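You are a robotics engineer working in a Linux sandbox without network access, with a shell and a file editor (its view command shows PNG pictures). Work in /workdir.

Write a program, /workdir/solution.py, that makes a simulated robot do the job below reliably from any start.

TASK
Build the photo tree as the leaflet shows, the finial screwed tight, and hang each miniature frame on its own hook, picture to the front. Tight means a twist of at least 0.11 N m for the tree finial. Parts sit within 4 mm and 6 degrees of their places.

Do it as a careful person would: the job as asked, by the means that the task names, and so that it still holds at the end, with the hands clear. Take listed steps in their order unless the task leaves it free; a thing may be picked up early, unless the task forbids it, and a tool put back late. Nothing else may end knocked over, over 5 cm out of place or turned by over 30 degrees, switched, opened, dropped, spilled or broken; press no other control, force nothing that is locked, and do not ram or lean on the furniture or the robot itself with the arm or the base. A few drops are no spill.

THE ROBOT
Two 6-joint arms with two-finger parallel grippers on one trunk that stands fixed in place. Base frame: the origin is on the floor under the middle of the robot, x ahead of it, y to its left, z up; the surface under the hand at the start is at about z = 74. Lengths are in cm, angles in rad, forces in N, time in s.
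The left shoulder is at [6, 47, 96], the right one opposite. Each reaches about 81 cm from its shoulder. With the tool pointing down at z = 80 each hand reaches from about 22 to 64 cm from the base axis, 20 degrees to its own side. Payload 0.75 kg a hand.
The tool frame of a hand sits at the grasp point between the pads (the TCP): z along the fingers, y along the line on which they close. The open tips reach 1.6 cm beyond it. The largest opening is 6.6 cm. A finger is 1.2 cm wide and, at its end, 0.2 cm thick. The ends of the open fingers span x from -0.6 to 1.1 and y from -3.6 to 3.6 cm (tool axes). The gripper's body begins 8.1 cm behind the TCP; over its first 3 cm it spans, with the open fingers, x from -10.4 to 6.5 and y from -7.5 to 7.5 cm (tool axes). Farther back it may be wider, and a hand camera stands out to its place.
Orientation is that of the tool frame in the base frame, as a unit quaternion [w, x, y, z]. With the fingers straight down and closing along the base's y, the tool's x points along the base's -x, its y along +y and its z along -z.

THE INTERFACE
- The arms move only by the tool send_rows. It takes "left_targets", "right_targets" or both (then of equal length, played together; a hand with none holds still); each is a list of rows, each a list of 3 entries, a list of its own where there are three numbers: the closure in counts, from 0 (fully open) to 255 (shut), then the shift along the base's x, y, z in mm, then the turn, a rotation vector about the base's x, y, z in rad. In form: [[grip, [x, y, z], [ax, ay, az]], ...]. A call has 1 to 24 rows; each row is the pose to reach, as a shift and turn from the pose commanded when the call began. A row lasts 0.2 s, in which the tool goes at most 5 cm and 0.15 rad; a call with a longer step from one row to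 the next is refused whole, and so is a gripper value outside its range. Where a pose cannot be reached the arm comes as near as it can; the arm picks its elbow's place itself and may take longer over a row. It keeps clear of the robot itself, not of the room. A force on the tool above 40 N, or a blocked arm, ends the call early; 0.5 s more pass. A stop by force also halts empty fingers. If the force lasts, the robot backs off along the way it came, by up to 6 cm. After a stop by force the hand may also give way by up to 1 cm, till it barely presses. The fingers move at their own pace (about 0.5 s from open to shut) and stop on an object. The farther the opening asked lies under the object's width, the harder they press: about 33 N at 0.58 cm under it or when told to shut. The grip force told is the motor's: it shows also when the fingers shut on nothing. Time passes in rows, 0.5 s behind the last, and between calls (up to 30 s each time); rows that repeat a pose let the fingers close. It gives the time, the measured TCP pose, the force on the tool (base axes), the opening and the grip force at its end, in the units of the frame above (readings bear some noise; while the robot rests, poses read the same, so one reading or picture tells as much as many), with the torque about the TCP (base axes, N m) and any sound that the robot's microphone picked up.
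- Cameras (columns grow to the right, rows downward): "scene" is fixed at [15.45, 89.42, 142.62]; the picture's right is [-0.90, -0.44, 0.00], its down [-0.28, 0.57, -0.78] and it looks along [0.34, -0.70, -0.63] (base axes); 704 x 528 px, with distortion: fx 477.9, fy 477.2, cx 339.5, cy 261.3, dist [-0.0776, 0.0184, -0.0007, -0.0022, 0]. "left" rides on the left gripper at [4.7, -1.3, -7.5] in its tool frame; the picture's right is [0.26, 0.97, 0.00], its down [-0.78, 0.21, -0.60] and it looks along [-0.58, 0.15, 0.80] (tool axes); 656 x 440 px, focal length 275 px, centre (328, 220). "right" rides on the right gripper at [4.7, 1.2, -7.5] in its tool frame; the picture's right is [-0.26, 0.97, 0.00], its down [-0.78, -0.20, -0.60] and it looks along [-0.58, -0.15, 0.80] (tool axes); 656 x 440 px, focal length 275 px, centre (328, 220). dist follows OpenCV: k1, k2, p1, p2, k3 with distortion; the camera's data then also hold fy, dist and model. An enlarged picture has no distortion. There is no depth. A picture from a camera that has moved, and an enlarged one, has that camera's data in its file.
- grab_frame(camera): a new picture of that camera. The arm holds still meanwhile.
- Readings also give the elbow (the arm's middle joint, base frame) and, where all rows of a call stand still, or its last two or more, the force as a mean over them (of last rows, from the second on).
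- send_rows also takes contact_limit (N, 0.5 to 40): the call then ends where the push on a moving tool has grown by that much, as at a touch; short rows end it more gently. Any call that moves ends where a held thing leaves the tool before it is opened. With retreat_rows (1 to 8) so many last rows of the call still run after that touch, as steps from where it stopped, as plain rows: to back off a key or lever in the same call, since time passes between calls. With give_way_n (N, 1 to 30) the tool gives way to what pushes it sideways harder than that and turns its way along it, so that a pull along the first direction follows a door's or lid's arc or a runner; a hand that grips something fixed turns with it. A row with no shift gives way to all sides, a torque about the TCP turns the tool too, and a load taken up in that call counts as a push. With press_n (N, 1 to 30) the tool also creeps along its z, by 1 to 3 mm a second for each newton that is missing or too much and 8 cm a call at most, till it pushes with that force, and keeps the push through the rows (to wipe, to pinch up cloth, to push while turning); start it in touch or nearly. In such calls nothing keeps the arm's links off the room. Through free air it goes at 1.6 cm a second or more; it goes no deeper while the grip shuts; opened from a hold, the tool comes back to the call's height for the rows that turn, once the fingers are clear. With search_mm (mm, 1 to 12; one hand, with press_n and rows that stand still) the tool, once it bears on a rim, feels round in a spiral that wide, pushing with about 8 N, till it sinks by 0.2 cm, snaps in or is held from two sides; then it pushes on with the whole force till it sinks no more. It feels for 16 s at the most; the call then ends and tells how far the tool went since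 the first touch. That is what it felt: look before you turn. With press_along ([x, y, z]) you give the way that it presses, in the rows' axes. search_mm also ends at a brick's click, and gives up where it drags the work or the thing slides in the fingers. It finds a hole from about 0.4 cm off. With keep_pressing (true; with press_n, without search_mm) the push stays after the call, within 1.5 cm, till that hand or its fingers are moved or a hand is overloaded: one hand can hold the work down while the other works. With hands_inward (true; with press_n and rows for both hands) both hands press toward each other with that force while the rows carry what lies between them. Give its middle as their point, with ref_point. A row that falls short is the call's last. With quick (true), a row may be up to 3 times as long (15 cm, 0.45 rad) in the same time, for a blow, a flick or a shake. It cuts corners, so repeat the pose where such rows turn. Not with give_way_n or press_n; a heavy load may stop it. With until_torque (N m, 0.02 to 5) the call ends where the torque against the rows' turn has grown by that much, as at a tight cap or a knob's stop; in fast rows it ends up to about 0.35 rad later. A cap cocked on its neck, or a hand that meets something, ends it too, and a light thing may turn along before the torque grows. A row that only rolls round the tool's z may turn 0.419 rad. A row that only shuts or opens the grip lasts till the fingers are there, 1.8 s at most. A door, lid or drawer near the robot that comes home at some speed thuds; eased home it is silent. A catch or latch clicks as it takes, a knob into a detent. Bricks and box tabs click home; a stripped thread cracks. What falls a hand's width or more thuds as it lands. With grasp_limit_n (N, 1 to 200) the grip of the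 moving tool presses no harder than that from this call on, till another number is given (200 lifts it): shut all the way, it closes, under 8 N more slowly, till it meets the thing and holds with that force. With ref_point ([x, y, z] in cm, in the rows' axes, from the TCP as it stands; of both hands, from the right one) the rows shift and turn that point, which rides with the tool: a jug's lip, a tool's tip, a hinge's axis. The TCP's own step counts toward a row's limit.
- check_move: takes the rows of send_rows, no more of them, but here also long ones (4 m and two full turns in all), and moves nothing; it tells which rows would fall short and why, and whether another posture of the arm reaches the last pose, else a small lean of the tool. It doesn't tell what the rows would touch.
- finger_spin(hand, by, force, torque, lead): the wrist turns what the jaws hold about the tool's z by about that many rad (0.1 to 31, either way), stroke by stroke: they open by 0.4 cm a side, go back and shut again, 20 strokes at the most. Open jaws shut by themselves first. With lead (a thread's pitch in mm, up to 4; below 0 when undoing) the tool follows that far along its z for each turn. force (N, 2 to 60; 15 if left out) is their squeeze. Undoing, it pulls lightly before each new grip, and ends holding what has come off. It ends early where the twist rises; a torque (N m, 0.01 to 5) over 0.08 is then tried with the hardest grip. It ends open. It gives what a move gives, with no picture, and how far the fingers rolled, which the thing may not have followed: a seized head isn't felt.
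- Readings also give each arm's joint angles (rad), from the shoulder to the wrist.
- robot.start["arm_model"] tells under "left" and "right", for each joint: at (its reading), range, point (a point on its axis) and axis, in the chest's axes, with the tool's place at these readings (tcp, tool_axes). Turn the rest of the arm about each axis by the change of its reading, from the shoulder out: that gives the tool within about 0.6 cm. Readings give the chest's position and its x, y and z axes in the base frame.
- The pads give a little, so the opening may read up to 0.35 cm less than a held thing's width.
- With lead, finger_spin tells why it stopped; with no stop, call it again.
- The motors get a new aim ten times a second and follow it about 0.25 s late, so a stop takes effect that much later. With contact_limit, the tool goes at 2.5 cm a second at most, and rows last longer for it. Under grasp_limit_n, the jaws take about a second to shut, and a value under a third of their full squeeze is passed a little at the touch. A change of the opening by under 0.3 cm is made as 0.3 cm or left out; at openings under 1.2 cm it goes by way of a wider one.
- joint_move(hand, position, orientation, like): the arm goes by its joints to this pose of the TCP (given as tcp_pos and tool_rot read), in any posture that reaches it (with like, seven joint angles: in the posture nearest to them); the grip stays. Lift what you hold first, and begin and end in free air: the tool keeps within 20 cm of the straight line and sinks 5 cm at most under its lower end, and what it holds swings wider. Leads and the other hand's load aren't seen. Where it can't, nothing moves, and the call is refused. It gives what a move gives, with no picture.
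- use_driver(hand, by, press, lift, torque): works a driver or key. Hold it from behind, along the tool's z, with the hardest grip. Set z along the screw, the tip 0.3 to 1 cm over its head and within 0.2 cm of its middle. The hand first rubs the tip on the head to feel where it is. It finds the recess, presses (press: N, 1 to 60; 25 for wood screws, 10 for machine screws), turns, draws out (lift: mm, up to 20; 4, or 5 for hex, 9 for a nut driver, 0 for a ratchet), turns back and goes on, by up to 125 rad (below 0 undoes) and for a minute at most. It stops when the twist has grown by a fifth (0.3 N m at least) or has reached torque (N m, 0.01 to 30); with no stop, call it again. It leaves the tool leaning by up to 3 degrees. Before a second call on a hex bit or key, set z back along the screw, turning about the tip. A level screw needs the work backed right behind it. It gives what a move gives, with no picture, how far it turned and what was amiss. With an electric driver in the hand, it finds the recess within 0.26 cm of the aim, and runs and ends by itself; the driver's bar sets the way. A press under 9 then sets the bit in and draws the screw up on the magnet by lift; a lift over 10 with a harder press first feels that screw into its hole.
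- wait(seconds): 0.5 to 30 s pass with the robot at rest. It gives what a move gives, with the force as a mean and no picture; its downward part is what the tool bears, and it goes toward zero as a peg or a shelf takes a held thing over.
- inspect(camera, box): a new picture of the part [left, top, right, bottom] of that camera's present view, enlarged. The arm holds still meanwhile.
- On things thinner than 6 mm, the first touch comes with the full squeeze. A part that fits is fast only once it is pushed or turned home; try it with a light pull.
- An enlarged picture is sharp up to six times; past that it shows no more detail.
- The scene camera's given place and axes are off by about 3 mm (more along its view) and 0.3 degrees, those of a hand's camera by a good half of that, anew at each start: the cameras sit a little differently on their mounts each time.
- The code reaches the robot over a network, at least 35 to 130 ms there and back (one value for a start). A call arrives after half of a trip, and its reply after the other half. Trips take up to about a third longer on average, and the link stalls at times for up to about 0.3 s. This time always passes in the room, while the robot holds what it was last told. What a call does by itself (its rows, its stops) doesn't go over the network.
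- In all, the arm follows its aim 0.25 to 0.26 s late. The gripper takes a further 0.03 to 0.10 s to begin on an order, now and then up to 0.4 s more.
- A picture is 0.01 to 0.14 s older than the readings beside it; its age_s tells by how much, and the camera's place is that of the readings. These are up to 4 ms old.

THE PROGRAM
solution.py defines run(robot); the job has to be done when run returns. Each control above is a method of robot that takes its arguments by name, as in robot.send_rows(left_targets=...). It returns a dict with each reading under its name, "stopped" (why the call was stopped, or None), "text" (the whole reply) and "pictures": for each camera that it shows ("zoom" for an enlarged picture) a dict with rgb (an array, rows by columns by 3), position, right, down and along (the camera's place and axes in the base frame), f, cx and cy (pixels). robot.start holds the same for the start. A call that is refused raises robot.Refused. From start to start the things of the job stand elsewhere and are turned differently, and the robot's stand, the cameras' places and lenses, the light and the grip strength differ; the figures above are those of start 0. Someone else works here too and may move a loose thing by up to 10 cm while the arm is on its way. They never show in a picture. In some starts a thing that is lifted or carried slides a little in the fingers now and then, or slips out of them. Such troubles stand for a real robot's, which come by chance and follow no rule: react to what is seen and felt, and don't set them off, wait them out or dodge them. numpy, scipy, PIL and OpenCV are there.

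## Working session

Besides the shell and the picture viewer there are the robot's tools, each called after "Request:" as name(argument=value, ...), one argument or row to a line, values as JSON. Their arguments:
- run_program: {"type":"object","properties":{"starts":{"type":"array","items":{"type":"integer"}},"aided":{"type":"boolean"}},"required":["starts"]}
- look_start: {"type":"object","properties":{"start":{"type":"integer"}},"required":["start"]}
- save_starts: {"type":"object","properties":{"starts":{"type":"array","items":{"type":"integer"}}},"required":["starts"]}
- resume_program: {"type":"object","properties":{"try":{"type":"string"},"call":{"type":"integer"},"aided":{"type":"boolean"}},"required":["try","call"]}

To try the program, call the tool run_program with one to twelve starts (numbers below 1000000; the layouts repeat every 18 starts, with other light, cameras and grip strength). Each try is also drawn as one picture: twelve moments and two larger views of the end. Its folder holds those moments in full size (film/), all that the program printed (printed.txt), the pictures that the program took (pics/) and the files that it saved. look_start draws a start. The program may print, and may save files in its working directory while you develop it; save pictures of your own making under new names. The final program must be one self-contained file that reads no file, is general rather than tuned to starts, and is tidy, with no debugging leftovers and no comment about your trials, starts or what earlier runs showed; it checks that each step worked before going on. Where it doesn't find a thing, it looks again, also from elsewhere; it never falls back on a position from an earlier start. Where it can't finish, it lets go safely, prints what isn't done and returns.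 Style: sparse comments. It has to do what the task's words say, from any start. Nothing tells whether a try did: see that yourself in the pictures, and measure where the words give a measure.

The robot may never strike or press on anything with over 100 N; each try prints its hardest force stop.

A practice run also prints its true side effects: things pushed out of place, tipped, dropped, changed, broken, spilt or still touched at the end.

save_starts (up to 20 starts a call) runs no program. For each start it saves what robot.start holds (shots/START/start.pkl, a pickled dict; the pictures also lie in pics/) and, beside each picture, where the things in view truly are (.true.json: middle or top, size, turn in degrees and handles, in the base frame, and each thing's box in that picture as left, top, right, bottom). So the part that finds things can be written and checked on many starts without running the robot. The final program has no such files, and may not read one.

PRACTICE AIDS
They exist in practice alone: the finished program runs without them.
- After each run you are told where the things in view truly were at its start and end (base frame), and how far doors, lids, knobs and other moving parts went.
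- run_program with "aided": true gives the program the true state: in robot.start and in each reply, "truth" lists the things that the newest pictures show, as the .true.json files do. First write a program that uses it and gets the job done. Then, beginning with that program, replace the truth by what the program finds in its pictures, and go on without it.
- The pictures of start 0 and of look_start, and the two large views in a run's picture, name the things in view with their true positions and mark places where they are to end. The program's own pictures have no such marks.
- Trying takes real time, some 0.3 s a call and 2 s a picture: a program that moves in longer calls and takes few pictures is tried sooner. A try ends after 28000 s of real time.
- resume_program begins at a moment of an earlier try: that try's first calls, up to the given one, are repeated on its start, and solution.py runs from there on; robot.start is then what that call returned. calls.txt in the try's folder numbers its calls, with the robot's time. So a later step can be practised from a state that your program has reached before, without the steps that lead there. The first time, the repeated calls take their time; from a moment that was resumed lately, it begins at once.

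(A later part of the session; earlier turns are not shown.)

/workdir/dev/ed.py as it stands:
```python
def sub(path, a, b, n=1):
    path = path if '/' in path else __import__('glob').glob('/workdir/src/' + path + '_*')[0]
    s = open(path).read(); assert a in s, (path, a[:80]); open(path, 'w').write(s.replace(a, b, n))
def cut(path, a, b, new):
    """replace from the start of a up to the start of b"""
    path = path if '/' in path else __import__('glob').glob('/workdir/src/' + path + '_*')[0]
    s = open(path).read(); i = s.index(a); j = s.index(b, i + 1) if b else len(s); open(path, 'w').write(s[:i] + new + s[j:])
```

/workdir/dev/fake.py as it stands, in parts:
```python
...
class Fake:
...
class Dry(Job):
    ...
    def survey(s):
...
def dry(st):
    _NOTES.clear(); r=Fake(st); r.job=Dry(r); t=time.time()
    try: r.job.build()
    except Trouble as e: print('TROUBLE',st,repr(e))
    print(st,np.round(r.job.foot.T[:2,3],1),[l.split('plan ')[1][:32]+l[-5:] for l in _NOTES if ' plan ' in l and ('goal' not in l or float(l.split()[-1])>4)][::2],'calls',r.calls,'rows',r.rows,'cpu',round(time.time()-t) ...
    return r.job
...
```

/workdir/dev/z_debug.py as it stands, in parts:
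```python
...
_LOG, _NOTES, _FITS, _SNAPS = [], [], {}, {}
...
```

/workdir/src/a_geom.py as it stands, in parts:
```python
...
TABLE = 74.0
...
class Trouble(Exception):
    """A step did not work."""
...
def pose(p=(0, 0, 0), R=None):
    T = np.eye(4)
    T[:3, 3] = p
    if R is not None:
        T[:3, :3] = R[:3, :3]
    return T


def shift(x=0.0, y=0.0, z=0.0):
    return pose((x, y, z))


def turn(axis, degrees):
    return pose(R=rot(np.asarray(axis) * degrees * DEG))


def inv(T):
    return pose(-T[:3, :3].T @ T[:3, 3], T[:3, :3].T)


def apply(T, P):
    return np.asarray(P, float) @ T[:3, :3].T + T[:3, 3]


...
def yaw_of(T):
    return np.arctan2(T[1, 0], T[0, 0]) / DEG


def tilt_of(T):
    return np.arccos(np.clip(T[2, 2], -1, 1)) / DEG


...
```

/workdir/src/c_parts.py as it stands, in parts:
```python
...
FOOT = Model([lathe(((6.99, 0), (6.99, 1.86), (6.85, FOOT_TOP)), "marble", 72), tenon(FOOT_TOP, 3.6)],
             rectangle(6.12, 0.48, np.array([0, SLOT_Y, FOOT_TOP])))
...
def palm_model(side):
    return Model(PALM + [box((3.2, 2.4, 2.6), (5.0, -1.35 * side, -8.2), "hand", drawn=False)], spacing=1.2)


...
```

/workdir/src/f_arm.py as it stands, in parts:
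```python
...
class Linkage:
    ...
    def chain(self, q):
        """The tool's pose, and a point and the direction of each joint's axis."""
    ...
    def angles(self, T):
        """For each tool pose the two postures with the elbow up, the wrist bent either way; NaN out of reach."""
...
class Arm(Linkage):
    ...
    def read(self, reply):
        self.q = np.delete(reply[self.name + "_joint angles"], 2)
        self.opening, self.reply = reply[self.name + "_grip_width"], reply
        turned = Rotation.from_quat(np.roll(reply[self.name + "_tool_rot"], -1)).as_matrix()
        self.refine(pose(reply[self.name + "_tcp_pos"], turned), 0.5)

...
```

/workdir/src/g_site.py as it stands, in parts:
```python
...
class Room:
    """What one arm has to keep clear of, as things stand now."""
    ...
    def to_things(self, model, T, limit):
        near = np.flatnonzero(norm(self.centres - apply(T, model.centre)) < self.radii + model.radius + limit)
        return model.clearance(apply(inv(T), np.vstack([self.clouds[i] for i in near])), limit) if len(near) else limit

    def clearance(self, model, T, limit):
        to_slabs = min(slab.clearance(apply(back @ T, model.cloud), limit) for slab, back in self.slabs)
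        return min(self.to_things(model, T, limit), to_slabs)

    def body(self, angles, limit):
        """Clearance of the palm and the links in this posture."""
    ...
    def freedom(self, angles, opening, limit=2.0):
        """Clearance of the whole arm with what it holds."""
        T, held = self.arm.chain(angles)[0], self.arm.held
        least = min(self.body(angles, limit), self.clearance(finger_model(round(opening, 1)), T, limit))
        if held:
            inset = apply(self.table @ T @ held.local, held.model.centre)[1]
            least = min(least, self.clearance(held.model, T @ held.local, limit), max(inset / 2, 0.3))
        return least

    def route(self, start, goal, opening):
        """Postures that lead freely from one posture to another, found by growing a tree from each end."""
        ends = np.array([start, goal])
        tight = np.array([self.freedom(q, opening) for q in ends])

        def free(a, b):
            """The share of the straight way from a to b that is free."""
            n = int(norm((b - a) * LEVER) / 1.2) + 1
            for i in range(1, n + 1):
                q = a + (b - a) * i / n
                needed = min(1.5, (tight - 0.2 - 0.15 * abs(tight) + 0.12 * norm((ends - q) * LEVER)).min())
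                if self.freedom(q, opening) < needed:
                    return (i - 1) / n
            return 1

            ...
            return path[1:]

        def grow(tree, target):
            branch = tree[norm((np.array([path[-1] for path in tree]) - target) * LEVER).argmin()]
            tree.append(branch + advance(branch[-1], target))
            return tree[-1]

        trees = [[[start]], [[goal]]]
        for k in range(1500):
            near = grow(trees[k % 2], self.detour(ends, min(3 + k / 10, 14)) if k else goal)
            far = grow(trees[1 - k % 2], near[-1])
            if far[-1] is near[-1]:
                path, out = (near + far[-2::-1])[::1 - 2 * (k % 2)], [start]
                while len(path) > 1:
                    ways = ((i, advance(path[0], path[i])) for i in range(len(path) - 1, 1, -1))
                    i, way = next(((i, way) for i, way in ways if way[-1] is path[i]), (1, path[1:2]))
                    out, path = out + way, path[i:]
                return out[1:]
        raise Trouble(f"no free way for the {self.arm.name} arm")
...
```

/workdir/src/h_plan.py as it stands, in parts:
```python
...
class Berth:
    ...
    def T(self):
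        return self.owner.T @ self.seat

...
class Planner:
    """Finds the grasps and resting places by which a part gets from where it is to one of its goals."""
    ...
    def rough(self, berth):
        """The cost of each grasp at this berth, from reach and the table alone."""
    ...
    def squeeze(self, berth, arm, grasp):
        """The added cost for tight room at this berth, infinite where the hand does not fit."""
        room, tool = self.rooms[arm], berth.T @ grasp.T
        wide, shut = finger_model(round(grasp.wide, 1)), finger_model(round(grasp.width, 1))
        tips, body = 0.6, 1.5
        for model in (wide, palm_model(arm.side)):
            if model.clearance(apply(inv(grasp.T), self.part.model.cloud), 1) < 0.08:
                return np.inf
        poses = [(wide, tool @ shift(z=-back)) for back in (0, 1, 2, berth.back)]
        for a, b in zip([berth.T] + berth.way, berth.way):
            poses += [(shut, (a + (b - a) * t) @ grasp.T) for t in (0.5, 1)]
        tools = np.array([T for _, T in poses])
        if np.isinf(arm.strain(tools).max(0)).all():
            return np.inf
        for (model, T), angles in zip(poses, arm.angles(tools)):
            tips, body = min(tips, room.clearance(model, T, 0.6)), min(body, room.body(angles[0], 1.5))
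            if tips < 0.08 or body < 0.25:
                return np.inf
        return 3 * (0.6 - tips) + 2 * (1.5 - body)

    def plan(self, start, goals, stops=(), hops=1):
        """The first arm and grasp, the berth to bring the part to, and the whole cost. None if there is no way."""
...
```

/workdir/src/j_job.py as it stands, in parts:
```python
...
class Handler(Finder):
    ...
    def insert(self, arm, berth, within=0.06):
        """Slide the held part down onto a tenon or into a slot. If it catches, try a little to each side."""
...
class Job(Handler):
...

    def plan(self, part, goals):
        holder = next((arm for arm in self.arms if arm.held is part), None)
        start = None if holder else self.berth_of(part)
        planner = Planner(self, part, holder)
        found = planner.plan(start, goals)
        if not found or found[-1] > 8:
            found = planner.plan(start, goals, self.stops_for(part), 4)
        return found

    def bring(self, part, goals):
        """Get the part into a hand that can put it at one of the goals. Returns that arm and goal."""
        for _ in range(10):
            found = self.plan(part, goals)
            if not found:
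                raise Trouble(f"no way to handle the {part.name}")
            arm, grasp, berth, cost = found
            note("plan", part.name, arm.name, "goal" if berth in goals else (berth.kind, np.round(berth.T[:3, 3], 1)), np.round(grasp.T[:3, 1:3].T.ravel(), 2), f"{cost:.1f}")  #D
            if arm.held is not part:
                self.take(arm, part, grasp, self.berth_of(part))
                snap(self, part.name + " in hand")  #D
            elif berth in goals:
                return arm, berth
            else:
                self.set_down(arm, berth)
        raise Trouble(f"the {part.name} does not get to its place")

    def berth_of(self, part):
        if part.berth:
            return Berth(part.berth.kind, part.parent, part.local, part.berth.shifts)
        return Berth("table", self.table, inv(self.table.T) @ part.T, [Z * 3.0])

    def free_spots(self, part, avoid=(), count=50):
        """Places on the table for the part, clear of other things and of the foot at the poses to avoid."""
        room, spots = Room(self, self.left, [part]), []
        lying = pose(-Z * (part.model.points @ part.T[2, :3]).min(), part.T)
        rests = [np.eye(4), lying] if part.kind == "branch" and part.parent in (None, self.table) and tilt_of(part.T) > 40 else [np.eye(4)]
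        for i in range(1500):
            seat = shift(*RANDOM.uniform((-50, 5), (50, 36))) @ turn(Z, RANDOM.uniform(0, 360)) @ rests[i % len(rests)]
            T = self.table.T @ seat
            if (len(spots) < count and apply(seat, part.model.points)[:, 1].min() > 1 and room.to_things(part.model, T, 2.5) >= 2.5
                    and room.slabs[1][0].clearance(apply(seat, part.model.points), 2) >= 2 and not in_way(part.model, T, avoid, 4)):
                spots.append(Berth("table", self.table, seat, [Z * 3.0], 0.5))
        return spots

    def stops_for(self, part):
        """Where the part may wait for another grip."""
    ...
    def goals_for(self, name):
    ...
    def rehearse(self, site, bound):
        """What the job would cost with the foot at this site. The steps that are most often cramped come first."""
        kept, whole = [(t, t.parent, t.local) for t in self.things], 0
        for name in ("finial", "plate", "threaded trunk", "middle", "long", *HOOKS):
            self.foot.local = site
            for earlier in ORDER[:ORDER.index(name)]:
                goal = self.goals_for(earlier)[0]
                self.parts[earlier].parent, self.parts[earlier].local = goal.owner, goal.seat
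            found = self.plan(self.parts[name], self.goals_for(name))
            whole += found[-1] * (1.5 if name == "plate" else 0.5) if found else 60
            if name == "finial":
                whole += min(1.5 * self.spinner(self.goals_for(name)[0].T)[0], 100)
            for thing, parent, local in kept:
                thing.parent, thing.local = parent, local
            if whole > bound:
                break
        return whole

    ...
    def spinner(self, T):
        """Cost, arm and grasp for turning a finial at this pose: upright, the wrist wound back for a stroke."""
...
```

View /workdir/shots/17/pics/000_scene.png

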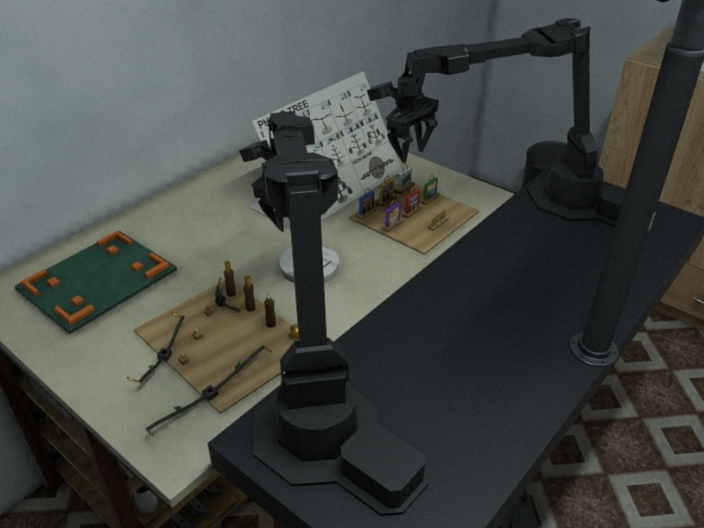

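```bash
cd /workdir && python3 - <<'E'
import sys; sys.path.insert(0,'dev')
from ed import *
sub('h','''        tips, body = 0.6, 1.5
        for model in (wide, palm_model(arm.side)):
            if model.clearance(apply(inv(grasp.T), self.part.model.cloud), 1) < 0.08:
                return np.inf
''','''        tips, body, held = 0.6, 1.5, arm is self.holder and grasp is arm.grasp
        for model in (wide, palm_model(arm.side)):
            if not held and model.clearance(apply(inv(grasp.T), self.part.model.cloud), 1) < 0.08:
                return np.inf
''')
sub('h','if tips < 0.08 or body < 0.25:','if tips < 0.08 - 0.15 * held or body < 0.25 - 0.15 * held:')
E
(python3 dev/fake.py 13 17 > /tmp/a.txt 2>&1 &  python3 dev/fake.py 14 > /tmp/b.txt 2>&1; wait); cat /tmp/a.txt; grep -v "down\|measure\|confirm\|ready" /tmp/b.txt | tail -60
```

```text
TROUBLE 0 ['threaded trunk'] Trouble('no way to handle the short')
TROUBLE 0 ['threaded trunk'] Trouble('no way to handle the short')
TROUBLE 0 ['threaded trunk'] Trouble('no way to handle the short')
TROUBLE 0 ['threaded trunk'] Trouble('no way to handle the short')
TROUBLE 0 ['threaded trunk'] Trouble('no way to handle the short')
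TROUBLE 0 ['threaded trunk'] Trouble('no way to handle the short')
Not done: short, plate, finial, red, blue, green, yellow, white, purple
13 [37.8  5.7] ["short left ('table', array([61.6 16.0"] calls 124 rows 952 cpu 56
17 [36.5  6. ] ['short left goal [-0.61  0.    0.] 4.1', "plate right ('peg', array([ 31.4 11.0", "red right ('hook', array([37.2, ] 5.1"] calls 291 rows 2328 cpu 93
[0] TROUBLE Trouble('no free way for the left arm') 
TROUBLE 0 ['finial'] Trouble('no free way for the left arm')
[0] review {}
[0] review {}
[0] plan red left goal [-1.   -0.    0.   -0.01  0.67 -0.74] 0.3
[0] TROUBLE Trouble('no free way for the left arm') 
TROUBLE 0 ['finial'] Trouble('no free way for the left arm')
[0] review {}
[0] review {}
[0] plan red left goal [-1.   -0.    0.   -0.01  0.67 -0.74] 0.3
[0] tree [0. 0.] [0. 0. 0.]
[0] left red 1.00 [0. 0. 0. 0. 0. 0.]
[0] plan blue right goal [ 1.    0.    0.    0.    0.59 -0.81] 1.5
[0] gripped blue 5.2 5.2 [-0. -0. -0. -0.  0. -0.]
[0] in hand blue 1.00 [0. 0. 0. 0. 0. 0.]
[0] plan blue right goal [ 1.   -0.   -0.   -0.    0.59 -0.81] 1.1
[0] tree [0. 0.] [0. 0. 0.]
[0] left blue 1.00 [0. 0. 0. 0. 0. 0.]
[0] plan green right ('hook', array([43.2,  0.4, 85. ])) [-1.    0.    0.    0.    0.81 -0.59] 5.2
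[0] gripped green 5.2 5.2 [-0.  -0.1 -0.8 -0.1  0.1  0. ]
[0] in hand green 1.00 [0. 0. 0. 0. 0. 0.]
[0] plan green right ('hook', array([43.2,  0.4, 85. ])) [-1.   -0.   -0.    0.    0.81 -0.59] 5.0
[0] tree [0. 0.] [0. 0. 0.]
[0] left green 1.00 [0. 0. 0. 0. 0. 0.]
[0] plan green left goal [-1.    0.    0.    0.    0.67 -0.74] 0.6
[0] gripped green 5.2 5.2 [ 0.3 -0.3  0.2  0.2  0.   0.3]
[0] tree [0. 0.] [0. 0. 0.]
[0] in hand green 1.00 [0. 0. 0. 0. 0. 0.]
[0] plan green left goal [-1.   -0.    0.   -0.01  0.67 -0.74] 0.4
[0] tree [0. 0.] [0. 0. 0.]
[0] left green 1.00 [0. 0. 0. 0. 0. 0.]
[0] plan yellow right goal [-1.    0.    0.    0.    0.59 -0.81] 1.6
[0] gripped yellow 5.2 5.2 [-0.1 -0.2 -1.2 -0.   0.1 -0. ]
[0] in hand yellow 1.00 [0. 0. 0. 0. 0. 0.]
[0] plan yellow right goal [-1.    0.   -0.    0.    0.58 -0.81] 0.8
[0] tree [0. 0.] [0. 0. 0.]
[0] left yellow 1.00 [0. 0. 0. 0. 0. 0.]
[0] plan white right ('hook', array([42.3,  4.8, 92.5])) [-1.    0.    0.    0.    0.87 -0.5 ] 8.8
[0] gripped white 5.2 5.2 [-0.1 -0.2 -1.1 -0.   0.1 -0. ]
[0] in hand white 1.00 [0. 0. 0. 0. 0. 0.]
[0] plan white right ('hook', array([42.3,  4.8, 92.5])) [-1.    0.   -0.    0.    0.86 -0.5 ] 8.3
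[0] tree [0. 0.] [0. 0. 0.]
[0] left white 1.00 [0. 0. 0. 0. 0. 0.]
[0] plan white left goal [ 1.    0.    0.    0.    0.91 -0.41] 2.6
[0] gripped white 5.2 5.2 [ 0.2 -0.1 -1.2  0.1  0.  -0. ]
[0] tree [0. 0.] [0. 0. 0.]
[0] in hand white 1.00 [0. 0. 0. 0. 0. 0.]
[0] plan white left goal [ 1.   -0.   -0.   -0.    0.91 -0.41] 1.4
[0] tree [0. 0.] [0. 0. 0.]
[0] left white 1.00 [0. 0. 0. 0. 0. 0.]
[0] plan purple right goal [-1.    0.    0.    0.    0.87 -0.5 ] 2.3
[0] gripped purple 5.2 5.2 [-0.  -0.2 -1.  -0.   0.1  0. ]
[0] in hand purple 1.00 [0. 0. 0. 0. 0. 0.]
[0] plan purple right goal [-1.   -0.   -0.    0.    0.86 -0.5 ] 1.2
[0] tree [0. 0.] [0. 0. 0.]
[0] left purple 1.00 [0. 0. 0. 0. 0. 0.]
[0] review {}
[0] review {}
[0] FINAL [0. 0.] [0. 0. 0.] ['red', 'blue', 'green', 'yellow', 'white', 'purple']
14 [42.5 10. ] ["red right ('hook', array([43.2, ] 5.3", "green right ('hook', array([43.2] 5.2", "white right ('hook', array([42.3] 8.8"] calls 329 rows 2667 cpu 38
```

```bash
cd /workdir && cat > /tmp/t.py <<'E'
import sys; sys.argv=['x']; sys.path.insert(0,'/workdir/dev')
exec(open('/workdir/dev/fake.py').read().split("if __name__")[0])
_route=Room.route
def route(s,start,goal,opening):
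    try: return _route(s,start,goal,opening)
    except Trouble:
        print('ROUTE',s.arm.name,np.round(start,2),np.round(goal,2),opening,[ (round(s.freedom(q,opening),2),round(s.body(q,5),2)) for q in (start,goal)], s.arm.held and s.arm.held.name)
        for q in (start,goal): print(np.round(s.arm.chain(q)[0][:3],2))
        raise
Room.route=route
dry(14)
E
cat > /tmp/t2.py <<'E'
import sys; sys.argv=['x']; sys.path.insert(0,'/workdir/dev')
exec(open('/workdir/dev/fake.py').read().split("if __name__")[0])
_bring=Job.bring
def bring(s,part,goals):
    try: return _bring(s,part,goals)
    except Trouble:
        print([l for l in _NOTES if 'short' in l])
        print(part.name,np.round(part.T,2),[a.held and a.held.name for a in s.arms])
        for t in s.things: print(t.name,np.round(apply(t.T,t.model.centre),1),round(yaw_of(t.T)),round(tilt_of(t.T)))
        p=Planner(s,part); b=s.berth_of(part); c=p.rough(b); cg=p.rough(goals[0])
        for k in np.flatnonzero(np.isfinite(cg)):
            a,g=p.options[k]; 
            sq=p.squeeze(goals[0],a,g)
            if np.isfinite(sq): print(a.name,np.round(g.T[:3,3],1),np.round(g.T[:3,1:3].T.ravel(),2),round(cg[k],1),round(sq,1),round(c[k],1),np.isfinite(c[k]) and p.squeeze(b,a,g))
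        sys.exit()
Job.bring=bring
dry(13)
E
(python3 /tmp/t.py > /tmp/a.txt 2>&1 &  python3 /tmp/t2.py > /tmp/b.txt 2>&1; wait); cat /tmp/a.txt; head -80 /tmp/b.txt
```

```text
ROUTE left [ 1.19  0.76  1.04 -0.76  1.29  1.6 ] [ 1.06  0.27  2.24 -1.16  0.77  2.2 ] 5.2 [(np.float64(1.48), np.float64(3.57)), (0.3, np.float64(3.38))] red
[[-0.73 -0.21  0.65 39.39]
 [-0.16  0.98  0.14 -0.42]
 [-0.67  0.   -0.74 91.94]]
[[-0.73 -0.21  0.65 34.5 ]
 [-0.16  0.98  0.14 22.57]
 [-0.67  0.   -0.74 84.25]]
TROUBLE 0 ['finial'] Trouble('no free way for the left arm')
ROUTE left [ 1.19  0.76  1.04 -0.76  1.29  1.6 ] [ 1.06  0.27  2.24 -1.16  0.77  2.2 ] 5.2 [(np.float64(1.48), np.float64(3.57)), (0.3, np.float64(3.38))] red
[[-0.73 -0.21  0.65 39.39]
 [-0.16  0.98  0.14 -0.42]
 [-0.67  0.   -0.74 91.94]]
[[-0.73 -0.21  0.65 34.5 ]
 [-0.16  0.98  0.14 22.57]
 [-0.67  0.   -0.74 84.25]]
TROUBLE 0 ['finial'] Trouble('no free way for the left arm')
ROUTE left [ 1.19  0.76  1.04 -0.76  1.29  1.6 ] [ 1.06  0.27  2.24 -1.16  0.77  2.2 ] 5.2 [(np.float64(1.48), np.float64(3.57)), (0.3, np.float64(3.38))] red
[[-0.73 -0.21  0.65 39.39]
 [-0.16  0.98  0.14 -0.42]
 [-0.67  0.   -0.74 91.94]]
[[-0.73 -0.21  0.65 34.5 ]
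 [-0.16  0.98  0.14 22.57]
 [-0.67  0.   -0.74 84.25]]
TROUBLE 0 ['finial'] Trouble('no free way for the left arm')
14 [42.5 10. ] ["red right ('hook', array([43.2, ] 5.3", "green right ('hook', array([43.2] 5.2", "white right ('hook', array([42.3] 8.8"] calls 329 rows 2667 cpu 34
["[0] plan short left ('table', array([61.6,  9.3, 75. ])) [ 0.59  0.26  0.77  0.16 -0.97  0.21] 16.0", '[0] confirm short 1.00 [0. 0. 0.]', '[0] confirm short 1.00 [0. 0. 0.]', '[0] gripped short 0.69 0.69 [ 0.4 -0.5  0.1  0.2  0.2  0.2]', '[0] in hand short 1.00 [0. 0. 0. 0. 0. 0.]']
short [[ 0.17 -0.48  0.86 66.52]
 [ 0.98  0.08 -0.15 21.11]
 [-0.    0.87  0.48 77.94]
 [ 0.    0.    0.    1.  ]] ['short', None]
branch board [50.4 29.6 74.9] -95 0
frame board [ 49.6 -40.9  74.8] -93 0
lower trunk [37.8  5.7 80.6] -70 0
upper trunk [37.8  5.7 88. ] -70 0
threaded trunk [37.8  5.7 95.2] -70 0
purple [ 51.  -32.7  78.6] -93 0
red [ 50.6 -41.   78.6] -93 0
green [ 50.2 -49.3  78.6] -93 0
blue [ 59.5 -33.1  78.6] -93 0
yellow [ 59.1 -41.4  78.6] -93 0
white [ 58.7 -49.8  78.6] -93 0
plate [ 42.1 -40.6  76. ] -93 0
foot [37.8  5.7 75.8] -70 0
finial [41.4 21.2 76.1] -152 0
long [37.1  5.4 83.9] -70 0
middle [37.1  5.4 91.4] -70 0
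short [68.3 20.8 78. ] 80 61
left [0.3 0.  1.9] [ 0.  1.  0.  0.  0. -1.] 0.7 0.0 inf False
left [0.1 0.  2. ] [ 0.    1.    0.    0.17  0.   -0.98] 0.1 0.0 inf False
left [-0.1  0.   2. ] [ 0.    1.    0.    0.34  0.   -0.94] 0.4 0.0 inf False
left [-0.3  0.   1.9] [ 0.    1.    0.    0.5   0.   -0.87] 0.6 0.0 inf False
left [-0.5  0.   1.9] [ 0.    1.    0.    0.64  0.   -0.77] 0.8 0.0 inf False
left [-0.9  0.   1.6] [ 0.   -1.    0.    0.5   0.   -0.87] 1.0 0.0 inf False
left [-0.7  0.   1.8] [ 0.   -1.    0.    0.34  0.   -0.94] 1.1 0.0 inf False
left [-0.5  0.   1.9] [ 0.   -1.    0.    0.17  0.   -0.98] 1.2 0.0 inf False
left [-0.3  0.   1.9] [ 0. -1.  0.  0.  0. -1.] 1.4 0.0 inf False
left [-3.  -1.1  1. ] [ 0.59 -0.26  0.77  0.42  0.91 -0.02] 2.0 0.0 inf False
left [-3.3 -1.   1.3] [ 0.59 -0.26  0.77  0.63  0.74 -0.23] 2.2 0.0 inf False
left [-3.6 -0.7  1.7] [-0.59  0.26 -0.77  0.63  0.74 -0.23] 2.1 0.0 inf False
left [-3.4 -0.9  1.4] [-0.59  0.26 -0.77  0.42  0.91 -0.02] 2.0 0.0 inf False
left [-2.5 -1.1  1. ] [ 0.61 -0.    0.79  0.    1.    0.  ] 1.8 0.0 inf False
left [-2.8 -1.2  1.3] [ 0.61 -0.    0.79  0.27  0.94 -0.21] 2.0 0.0 inf False
left [-3.1 -1.1  1.5] [ 0.61 -0.    0.79  0.51  0.77 -0.39] 2.1 0.0 inf False
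left [-3.5 -0.7  1.8] [-0.61  0.   -0.79  0.51  0.77 -0.39] 2.2 0.0 inf False
left [-3.3 -1.   1.6] [-0.61  0.   -0.79  0.27  0.94 -0.21] 2.0 0.0 inf False
left [-2.3 -1.1  1.3] [ 0.59  0.26  0.77 -0.16  0.97 -0.21] 1.8 0.4 inf False
left [-2.6 -1.1  1.5] [ 0.59  0.26  0.77  0.12  0.91 -0.4 ] 2.0 0.0 inf False
left [-3.  -1.   1.7] [ 0.59  0.26  0.77  0.39  0.74 -0.55] 2.1 0.0 inf False
left [-3.4 -0.7  2. ] [-0.59 -0.26 -0.77  0.39  0.74 -0.55] 2.2 0.0 inf False
left [-3.1 -0.9  1.8] [-0.59 -0.26 -0.77  0.12  0.91 -0.4 ] 2.0 0.0 inf False
left [-2.5 -1.1  1.4] [-0.59 -0.26 -0.77 -0.42  0.91  0.02] 5.3 0.9 inf False
left [-2.1 -1.   1.5] [ 0.53  0.5   0.69 -0.3   0.87 -0.4 ] 2.0 1.0 inf False
left [-2.4 -1.   1.8] [ 0.53  0.5   0.69 -0.01  0.81 -0.58] 1.9 0.0 inf False
left [-2.6 -1.   1.9] [-0.53 -0.5  -0.69 -0.3   0.87 -0.4 ] 2.6 0.2 inf False
left [-2.3 -0.8  1.9] [ 0.43  0.71  0.56 -0.13  0.66 -0.74] 1.9 0.0 inf False
left [-2.9 -0.7  2.2] [-0.43 -0.71 -0.56 -0.13  0.66 -0.74] 2.5 0.0 inf False
left [-2.2 -0.6  2.1] [ 0.3   0.87  0.4  -0.22  0.47 -0.85] 2.2 0.0 inf False
left [-2.8 -0.5  2.3] [-0.3  -0.87 -0.4  -0.22  0.47 -0.85] 2.3 0.0 inf False
left [-2.5 -0.3  2.4] [ 0.16  0.97  0.21  0.06  0.2  -0.98] 2.0 0.0 inf False
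left [-2.5 -0.   2.4] [ 0.    1.    0.    0.04  0.   -1.  ] 2.0 0.0 inf False
left [-3.1 -0.   2.4] [-0.   -1.   -0.    0.04  0.   -1.  ] 2.8 0.0 inf False
left [-2.5  0.3  2.4] [-0.16  0.97 -0.21  0.06 -0.2  -0.98] 2.0 0.0 inf False
left [-3.1  0.2  2.3] [ 0.16 -0.97  0.21  0.06 -0.2  -0.98] 4.0 0.0 inf False
left [-2.6  0.5  2.3] [-0.3   0.87 -0.4   0.11 -0.38 -0.92] 2.0 0.0 inf False
left [-2.7  0.8  2.1] [-0.43  0.71 -0.56  0.18 -0.54 -0.82] 2.0 0.0 inf False
left [-2.8  0.9  2. ] [-0.53  0.5  -0.69  0.28 -0.66 -0.7 ] 2.1 0.0 inf False
left [-3.   1.   1.7] [-0.59  0.26 -0.77  0.39 -0.74 -0.55] 2.1 0.0 inf False
left [-3.4  0.7  2. ] [ 0.59 -0.26  0.77  0.39 -0.74 -0.55] 3.8 0.0 inf False
left [-2.8  1.2  1.3] [-0.61  0.   -0.79  0.27 -0.94 -0.21] 2.8 0.0 inf False
left [-3.1  1.1  1.5] [-0.61  0.   -0.79  0.51 -0.77 -0.39] 2.1 0.0 inf False
left [-3.5  0.7  1.8] [ 0.61 -0.    0.79  0.51 -0.77 -0.39] 3.2 0.0 inf False
left [-3.3  1.   1.6] [ 0.61 -0.    0.79  0.27 -0.94 -0.21] 4.2 0.0 inf False
left [-3.   1.1  1. ] [-0.59 -0.26 -0.77  0.42 -0.91 -0.02] 2.2 0.0 inf False
left [-3.3  1.   1.3] [-0.59 -0.26 -0.77  0.63 -0.74 -0.23] 2.1 0.0 inf False
left [-3.6  0.7  1.7] [ 0.59  0.26  0.77  0.63 -0.74 -0.23] 2.7 0.0 inf False
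left [-3.5  0.9  1.1] [-0.53 -0.5  -0.69  0.74 -0.66 -0.09] 2.2 0.0 inf False
left [-3.7  0.6  1.6] [ 0.53  0.5   0.69  0.74 -0.66 -0.09] 2.4 0.0 inf False
left [-3.6  0.8  0.9] [-0.43 -0.71 -0.56  0.84 -0.54  0.04] 2.2 0.0 inf False
left [-3.8  0.5  1.4] [ 0.43  0.71  0.56  0.84 -0.54  0.04] 2.3 0.0 inf False
left [-3.5 -1.1  1.4] [ 0.59 -0.26  0.77  0.42  0.91 -0.02] 2.1 0.0 inf False
left [-3.8 -1.   1.7] [ 0.59 -0.26  0.77  0.63  0.74 -0.23] 2.3 0.0 inf False
left [-4.2 -0.7  2.1] [-0.59  0.26 -0.77  0.63  0.74 -0.23] 2.2 0.0 inf False
left [-4.  -0.9  1.9] [-0.59  0.26 -0.77  0.42  0.91 -0.02] 2.1 0.0 inf False
left [-3.  -1.1  1.4] [ 0.61 -0.    0.79  0.    1.    0.  ] 1.9 0.0 inf False
left [-3.3 -1.2  1.7] [ 0.61 -0.    0.79  0.27  0.94 -0.21] 2.1 0.0 inf False
```

```bash
cd /workdir && python3 - <<'E'
import sys; sys.path.insert(0,'dev')
from ed import *
sub('g','''        if held:
            inset = apply(self.table @ T @ held.local, held.model.centre)[1]
            least = min(least, self.clearance(held.model, T @ held.local, limit), max(inset / 2, 0.3))
        return least
''','''        return min(least, self.clearance(held.model, T @ held.local, limit)) if held else least

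    def inset(self, angles):
        """How far behind the table's edge the held part is: should it slip, it is to land on the table."""
        held = self.arm.held
        return apply(self.table @ self.arm.chain(angles)[0] @ held.local, held.model.centre)[1] if held else np.inf
''')
sub('g','''        tight = np.array([self.freedom(q, opening) for q in ends])
''','''        tight = np.array([self.freedom(q, opening) for q in ends])
        inset = min(4, *map(self.inset, ends)) - 1
''')
sub('g','if self.freedom(q, opening) < needed:','if self.inset(q) < inset or self.freedom(q, opening) < needed:')
sub('g','''        for k in range(1500):
            near''','''        for k in range(1500):
            inset -= 0.02
            near''')
cut('j','    def plan(self, part, goals):','            if not found:\n                raise Trouble(f"no way','''    def plan(self, part, goals, stops):
        holder = next((arm for arm in self.arms if arm.held is part), None)
        start = None if holder else self.berth_of(part)
        planner = Planner(self, part, holder)
        found = planner.plan(start, goals)
        if not found or found[-1] > 8:
            stops += self.stops_for(part)
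            found = planner.plan(start, goals, stops, 4)
        return found

    def bring(self, part, goals):
        """Get the part into a hand that can put it at one of the goals. Returns that arm and goal."""
        stops = []
        for _ in range(10):
            found = self.plan(part, goals, stops)
''')
sub('j','found = self.plan(self.parts[name], self.goals_for(name))','found = self.plan(self.parts[name], self.goals_for(name), [])')
cut('j','        lying = pose(-Z','        for i in range(1500):','''        rests = [np.eye(4), shift(z=0.96) @ turn(X, 61)] if part.kind == "branch" else [np.eye(4)]
''')
E
(python3 dev/fake.py 13 0 1 3 4 6 8 9 > /tmp/a.txt 2>&1 &  python3 dev/fake.py 14 7 10 11 15 16 17 > /tmp/b.txt 2>&1; wait); cat /tmp/a.txt /tmp/b.txt
```

```text
Still running in the background as job /tmp/bash_jobs.1000/d2ef449c5c38 (pid 8052).
```

```bash
cat /tmp/a.txt /tmp/b.txt
```

```text
13 [37.8  5.7] ["short left ('table', array([54.3 27.0", "short right ('table', array([ 37 15.4", "red right ('hook', array([33.4, ] 5.4"] calls 319 rows 2672 cpu 61
TROUBLE 0 ['plate'] Trouble('no way to handle the finial')
TROUBLE 0 ['plate'] Trouble('no way to handle the finial')
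TROUBLE 0 ['plate'] Trouble('no way to handle the finial')
TROUBLE 0 ['plate'] Trouble('no way to handle the finial')
TROUBLE 0 ['plate'] Trouble('no way to handle the finial')
TROUBLE 0 ['plate'] Trouble('no way to handle the finial')
Not done: finial, red, blue, green, yellow, white, purple
0 [38.  8.] ['short left goal [-0.43  0.71 -0.] 4.6'] calls 150 rows 1136 cpu 89
1 [36.5  6. ] ["red right ('hook', array([37.2, ] 5.2"] calls 277 rows 2266 cpu 104
3 [38.  8.] ["red right ('hook', array([40. , ] 5.4", "purple right ('peg', array([ 44.] 8.5"] calls 298 rows 2335 cpu 117
4 [36.5  4. ] ['plate right goal [-1.    0.    0] 4.3', "red right ('hook', array([33.3, ] 5.6"] calls 281 rows 2324 cpu 36
6 [38.  8.] ["short left ('table', array([56., 13.2", 'finial left goal [-0.5   0.87  0] 4.2', "red right ('hook', array([40. , ] 5.3"] calls 308 rows 2480 cpu 58
8 [38.  8.] ["red right ('hook', array([40. , ] 5.4"] calls 273 rows 2152 cpu 103
9 [36.5  6. ] ["red right ('hook', array([37.2, ] 5.2"] calls 281 rows 2262 cpu 97
14 [42.5 10. ] ["red right ('hook', array([43.2, ] 5.3", "green right ('hook', array([43.2] 5.2", "white right ('hook', array([42.3] 8.8"] calls 326 rows 2662 cpu 19
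7 [36.5  6. ] ["red right ('hook', array([37.2, ] 5.2"] calls 281 rows 2277 cpu 124
10 [36.5  6. ] ["red right ('hook', array([37.2, ] 5.2"] calls 280 rows 2277 cpu 149
11 [36.5  6. ] ["red right ('hook', array([37.2, ] 5.2"] calls 285 rows 2373 cpu 64
TROUBLE 0 ['plate'] Trouble('the left arm cannot reach there')
TROUBLE 0 ['plate'] Trouble('the left arm cannot reach there')
TROUBLE 0 ['plate'] Trouble('the left arm cannot reach there')
TROUBLE 0 ['plate'] Trouble('the left arm cannot reach there')
TROUBLE 0 ['plate'] Trouble('the left arm cannot reach there')
TROUBLE 0 ['plate'] Trouble('the left arm cannot reach there')
Not done: finial, red, blue, green, yellow, white, purple
15 [38.  4.] ['short left goal [ 0.    1.    0.] 4.5'] calls 173 rows 1316 cpu 10
16 [39.5  8. ] ["plate right ('peg', array([ 31.2 11.1", 'plate right goal [ 1.    0.    0] 5.9', "red right ('hook', array([36.6, ] 9.6", "blue right ('peg', array([ 39.7,] 6.3"] calls 310 rows 2425 cpu 109
17 [36.5  6. ] ['short left goal [-0.61  0.    0.] 4.1', "plate right ('peg', array([ 31.4 11.0", "red right ('hook', array([37.2, ] 5.1"] calls 293 rows 2325 cpu 103
```

```bash
cd /workdir && cat > /tmp/t.py <<'E'
import sys; sys.argv=['x']; sys.path.insert(0,'/workdir/dev')
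exec(open('/workdir/dev/fake.py').read().split("if __name__")[0])
import traceback
_mount=Job.mount
def mount(s,name):
    try: _mount(s,name)
    except Trouble:
        traceback.print_exc(); print('\n'.join(_NOTES[-8:])); print([np.round(a.q,2) for a in s.arms]); 
        c,arm,g=s.spinner(s.parts['finial'].T); print(c,arm.name,arm.angles(s.parts['finial'].T@g.T),arm.angles(s.parts['finial'].T@g.T@shift(z=-2.6)))
        sys.exit()
Job.mount=mount
dry(15)
E
cat > /tmp/t2.py <<'E'
import sys; sys.argv=['x']; sys.path.insert(0,'/workdir/dev')
exec(open('/workdir/dev/fake.py').read().split("if __name__")[0])
_bring=Job.bring
def bring(s,part,goals):
    try: return _bring(s,part,goals)
    except Trouble:
        print([l for l in _NOTES if part.name in l])
        print(part.name,np.round(part.T,2),[a.held and a.held.name for a in s.arms])
        for t in s.things: print(t.name,np.round(apply(t.T,t.model.centre),1),round(yaw_of(t.T)),round(tilt_of(t.T)))
        p=Planner(s,part); b=s.berth_of(part); c=p.rough(b); cg=p.rough(goals[0])
        for k in np.flatnonzero(np.isfinite(c)):
            a,g=p.options[k]; 
            sq=p.squeeze(b,a,g)
            if np.isfinite(sq): print(a.name,np.round(g.T[:3,3],1),np.round(g.T[:3,1:3].T.ravel(),2),round(c[k],1),round(sq,1),round(cg[k],1))
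        sys.exit()
Job.bring=bring
dry(0)
E
(python3 /tmp/t.py > /tmp/a.txt 2>&1 &  python3 /tmp/t2.py > /tmp/b.txt 2>&1; wait); cat /tmp/a.txt; head -70 /tmp/b.txt
```

```text
Traceback (most recent call last):
  File "/tmp/t.py", line 6, in mount
    try: _mount(s,name)
         ~~~~~~^^^^^^^^
  File "<string>", line 2074, in mount
  File "<string>", line 1954, in screw
  File "<string>", line 29, in grip
  File "<string>", line 1687, in grip
  File "<string>", line 1216, in travel
  File "<string>", line 883, in posture
Trouble: the left arm cannot reach there
[0] measure 1.00 1.00 [ 0.1 -0.1 20.3 -0.  -0.  -0. ] slid [0. 0. 0. 0. 0. 0.] doubt 2.268
[0] measure 1.00 1.00 [ 0.1 -0.3  9.5 -0.  -0.  -0. ] slid [0. 0. 0. 0. 0. 0.] doubt 2.232
[0] ready [-0.1 -0.2  7.9  0.  -0.2  0. ]
[0]   down [ 0.  -0.2  3.7 -0.1  0.   0. ] [0.7, -1.2, 0.3]
[0]   down [ 0.1 -0.2 -0.3 -0.1 -0.   0.1] [0.7, -1.2, 0.3]
[0]   down [ 0.1 -0.2 -4.3 -0.  -0.  -0. ] [0.7, -1.2, 0.3]
[0] measure 1.00 1.00 [ 0.1 -0.2 -4.3 -0.  -0.  -0. ] slid [0. 0. 0. 0. 0. 0.] doubt 2.190
[0] left finial 1.00 [0. 0. 0. 0. 0. 0.]
[array([0.91, 0.62, 0.73, 0.04, 1.7 , 2.7 ]), array([ 0.7 , -1.31,  2.75,  0.  ,  1.1 , -0.  ])]
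inf left [[ 0.93  0.73  0.59 -0.    1.82  2.1 ]
 [ 0.93  0.73  0.59  3.14 -1.82 -1.04]] [[0.93  nan  nan  nan  nan  nan]
 [0.93  nan  nan  nan  nan  nan]]
[]
finial [[ 0.91  0.31  0.26 41.21]
 [ 0.41 -0.7  -0.59 22.78]
 [ 0.    0.64 -0.77 76.75]
 [ 0.    0.    0.    1.  ]] [None, None]
branch board [50.4 40.2 74.9] -88 0
frame board [ 51.6 -27.1  74.8] -95 0
lower trunk [38.   8.  80.6] -70 0
upper trunk [38.  8. 88.] -70 0
threaded trunk [38.   8.  95.2] -70 0
purple [ 53.3 -18.9  78.6] -95 0
red [ 52.6 -27.2  78.6] -95 0
green [ 51.9 -35.5  78.6] -95 0
blue [ 61.8 -19.6  78.6] -95 0
yellow [ 61.1 -27.9  78.6] -95 0
white [ 60.4 -36.2  78.6] -95 0
plate [34.1  6.5 76.6] -70 0
foot [38.   8.  75.8] -70 0
finial [41.6 21.9 75.6] 24 140
long [37.3  7.7 83.9] -70 0
middle [37.3  7.7 91.4] -70 0
short [37.3  7.7 98.9] -70 0
left [0.  0.1 1.2] [1. 0. 0. 0. 0. 1.] 1.5 3.5 inf
left [0.  0.  1.2] [1.   0.   0.   0.   0.1  0.99] 1.5 2.7 inf
left [ 0.  -0.1  1.2] [1.   0.   0.   0.   0.21 0.98] 1.4 3.3 inf
left [0.  0.7 1.8] [ 1.    0.    0.    0.   -0.95  0.31] 1.4 3.0 inf
left [0.  0.6 1.7] [ 1.    0.    0.    0.   -0.91  0.41] 1.1 3.2 inf
left [0.  0.6 1.7] [ 1.    0.    0.    0.   -0.87  0.5 ] 1.1 3.3 inf
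left [0.  0.6 1.6] [ 1.    0.    0.    0.   -0.81  0.59] 1.1 3.3 inf
left [0.  0.5 1.5] [ 1.    0.    0.    0.   -0.74  0.67] 1.1 3.3 inf
left [0.  0.3 1. ] [-0.87  0.5   0.   -0.   -0.    1.  ] 2.2 2.7 inf
left [0.  0.4 0.9] [-0.87  0.5   0.   -0.05 -0.09  0.99] 2.2 2.5 inf
left [0.1 0.4 0.9] [-0.87  0.5   0.   -0.1  -0.18  0.98] 2.3 2.5 inf
left [0.1 0.5 0.9] [-0.87  0.5   0.   -0.15 -0.27  0.95] 2.3 2.5 inf
left [0.1 0.6 1. ] [-0.87  0.5   0.   -0.2  -0.35  0.91] 2.3 1.9 inf
left [0.2 0.6 1. ] [-0.87  0.5   0.   -0.25 -0.43  0.87] 2.3 1.3 inf
left [0.2 0.7 1. ] [-0.87  0.5   0.   -0.29 -0.51  0.81] 2.4 1.3 inf
left [0.2 0.8 1. ] [-0.87  0.5   0.   -0.33 -0.58  0.74] 2.6 1.3 inf
left [-0.   0.2  1. ] [-0.87  0.5   0.    0.05  0.09  0.99] 2.1 3.5 inf
left [0.  0.  1.3] [-1.  0.  0. -0. -0.  1.] 1.3 3.0 inf
left [0.  0.5 1.5] [-1.    0.    0.   -0.   -0.74  0.67] 1.3 3.7 inf
left [0.  0.6 1.6] [-1.    0.    0.   -0.   -0.81  0.59] 1.4 3.9 inf
left [0.  0.6 1.6] [-1.    0.    0.   -0.   -0.87  0.5 ] 1.7 3.8 inf
left [0.  0.7 1.6] [-1.    0.    0.   -0.   -0.91  0.41] 1.8 3.7 inf
left [0.  0.8 1.7] [-1.    0.    0.   -0.   -0.95  0.31] 2.2 3.7 inf
left [0.  0.8 1.7] [-1.    0.    0.   -0.   -0.98  0.21] 3.1 4.0 inf
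left [-0.   0.3  1. ] [-0.87 -0.5   0.    0.   -0.    1.  ] 2.1 1.9 inf
left [-0.   0.4  0.9] [-0.87 -0.5   0.    0.05 -0.09  0.99] 2.4 1.6 inf
left [-0.1  0.4  0.9] [-0.87 -0.5   0.    0.1  -0.18  0.98] 3.4 2.7 inf
left [0.  0.2 1. ] [-0.87 -0.5   0.   -0.05  0.09  0.99] 2.0 3.8 inf
left [0.3 0.9 1.4] [ 0.87 -0.5   0.   -0.46 -0.79  0.41] 2.9 1.3 inf
left [0.3 0.8 1.3] [ 0.87 -0.5   0.   -0.43 -0.75  0.5 ] 2.2 1.3 inf
left [0.3 0.8 1.2] [ 0.87 -0.5   0.   -0.4  -0.7   0.59] 2.1 1.3 inf
left [0.3 0.8 1.1] [ 0.87 -0.5   0.   -0.37 -0.64  0.67] 2.1 1.3 inf
left [0.2 0.7 1.1] [ 0.87 -0.5   0.   -0.33 -0.58  0.74] 2.1 1.3 inf
left [0.2 0.7 1. ] [ 0.87 -0.5   0.   -0.29 -0.51  0.81] 2.2 1.3 inf
left [0.2 0.7 0.9] [ 0.87 -0.5   0.   -0.25 -0.43  0.87] 2.3 1.3 inf
```

```bash
cd /workdir && cat > /tmp/t.py <<'E'
import sys; sys.argv=['x']; sys.path.insert(0,'/workdir/dev')
exec(open('/workdir/dev/fake.py').read().split("if __name__")[0])
for st in range(18):
    r=Fake(st); j=r.job=Dry(r); j.survey()
    room = Room(j, j.left, [t for t in j.things if t.kind != "board"])
    x=max(j.table.T[0,3]+7.2,36.5)
    ys=[y for y in np.arange(-20,25,0.25) if room.to_things(FOOT,pose((x,y,TABLE)),1)>0.5]
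    print(st,x,min(ys),max(ys),np.round(j.branch_board.T[:2,3],1),round(yaw_of(j.branch_board.T)),np.round(j.frame_board.T[:2,3],1), 'dist',round(np.hypot(x-6,max(ys)-47),1))
for d in np.arange(50,55.1,0.5):
    T=pose((6+d*0.6,47-d*0.8,TABLE+2+6.3+7.5+7.5+1.2+0.5)); c,a,g=j.spinner(T); print(d,c,j.left.angles(T@g.T)[0],j.left.angles(T@g.T@shift(z=-2.6))[0])
E
python3 /tmp/t.py
```

```text
0 37.2 -6.75 19.75 [50.4 40.2] -88 [ 51.6 -27.1] dist 41.4
1 36.5 -5.5 21.75 [41.6 41.1] -95 [ 41.1 -26.1] dist 39.6
2 36.5 -16.75 8.5 [44.7 27.5] -95 [ 46.5 -38.8] dist 49.1
3 36.5 3.75 24.75 [45.4 47.9] -104 [ 44.5 -17.4] dist 37.8
4 36.5 -20.0 8.5 [40.3 27.8] -96 [ 41.1 -40. ] dist 49.1
5 36.5 -11.5 15.0 [45.1 35.6] -85 [ 46.7 -32.1] dist 44.2
6 37.2 -15.75 8.5 [52.8 27.5] -94 [ 50.2 -35.3] dist 49.6
7 36.5 -9.25 15.25 [45.2 35.9] -84 [ 45.  -29.8] dist 44.0
8 36.5 -2.75 15.25 [42.3 35.5] -84 [ 41.3 -24.1] dist 44.0
9 36.5 -10.5 13.5 [46.3 31.6] -101 [ 44.  -32.4] dist 45.3
10 36.5 -11.25 19.75 [46.  38.7] -94 [ 44.  -32.1] dist 40.9
11 36.5 -12.25 11.75 [44.9 30.9] -93 [ 45.2 -33.3] dist 46.6
12 42.2 -7.25 17.75 [53.8 37.7] -89 [ 56.4 -27.4] dist 46.5
13 37.2 -20.0 11.0 [50.4 29.6] -95 [ 49.6 -40.9] dist 47.6
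14 42.2 -18.0 10.25 [56.6 27.6] -101 [ 55.4 -38.1] dist 51.6
15 37.2 -20.0 5.25 [49.2 24.2] -94 [ 50.8 -41. ] dist 52.1
16 36.5 4.0 24.75 [42.1 48.9] -88 [ 38.7 -16.4] dist 37.8
17 36.5 -7.0 17.25 [41.5 36.6] -95 [ 39. -27.] dist 42.6
50.0 0.2122024756842208 [ 0.93  0.52  0.96 -0.    1.66  2.1 ] [ 0.93  0.54  0.84 -0.    1.76  2.1 ]
50.5 0.2422175005127763 [ 0.93  0.55  0.92 -0.    1.67  2.1 ] [ 0.93  0.57  0.8  -0.    1.78  2.1 ]
51.0 0.3145237365557475 [ 0.93  0.57  0.88 -0.    1.69  2.1 ] [ 0.93  0.6   0.75 -0.    1.8   2.1 ]
51.5 0.44242712095514836 [ 0.93  0.6   0.83 -0.    1.71  2.1 ] [ 0.93  0.63  0.69 -0.    1.82  2.1 ]
52.0 0.6685599603526396 [ 0.93  0.63  0.78 -0.    1.73  2.1 ] [ 0.93  0.66  0.63 -0.    1.85  2.1 ]
52.5 1.0623294939204304 [ 0.93  0.66  0.73 -0.    1.76  2.1 ] [ 0.93  0.7   0.55 -0.    1.88  2.1 ]
53.0 1.7693126617307262 [ 0.93  0.69  0.67 -0.    1.78  2.1 ] [ 0.93  0.76  0.46 -0.    1.93  2.1 ]
53.5 inf [ 0.93  0.73  0.6  -0.    1.81  2.1 ] [ 0.93  0.84  0.3  -0.    2.01  2.1 ]
54.0 inf [ 0.93  0.77  0.52 -0.    1.85  2.1 ] [0.93  nan  nan  nan  nan  nan]
54.5 inf [ 0.93  0.83  0.41 -0.    1.9   2.1 ] [0.93  nan  nan  nan  nan  nan]
55.0 inf [0.93  nan  nan  nan  nan  nan] [0.93  nan  nan  nan  nan  nan]
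```

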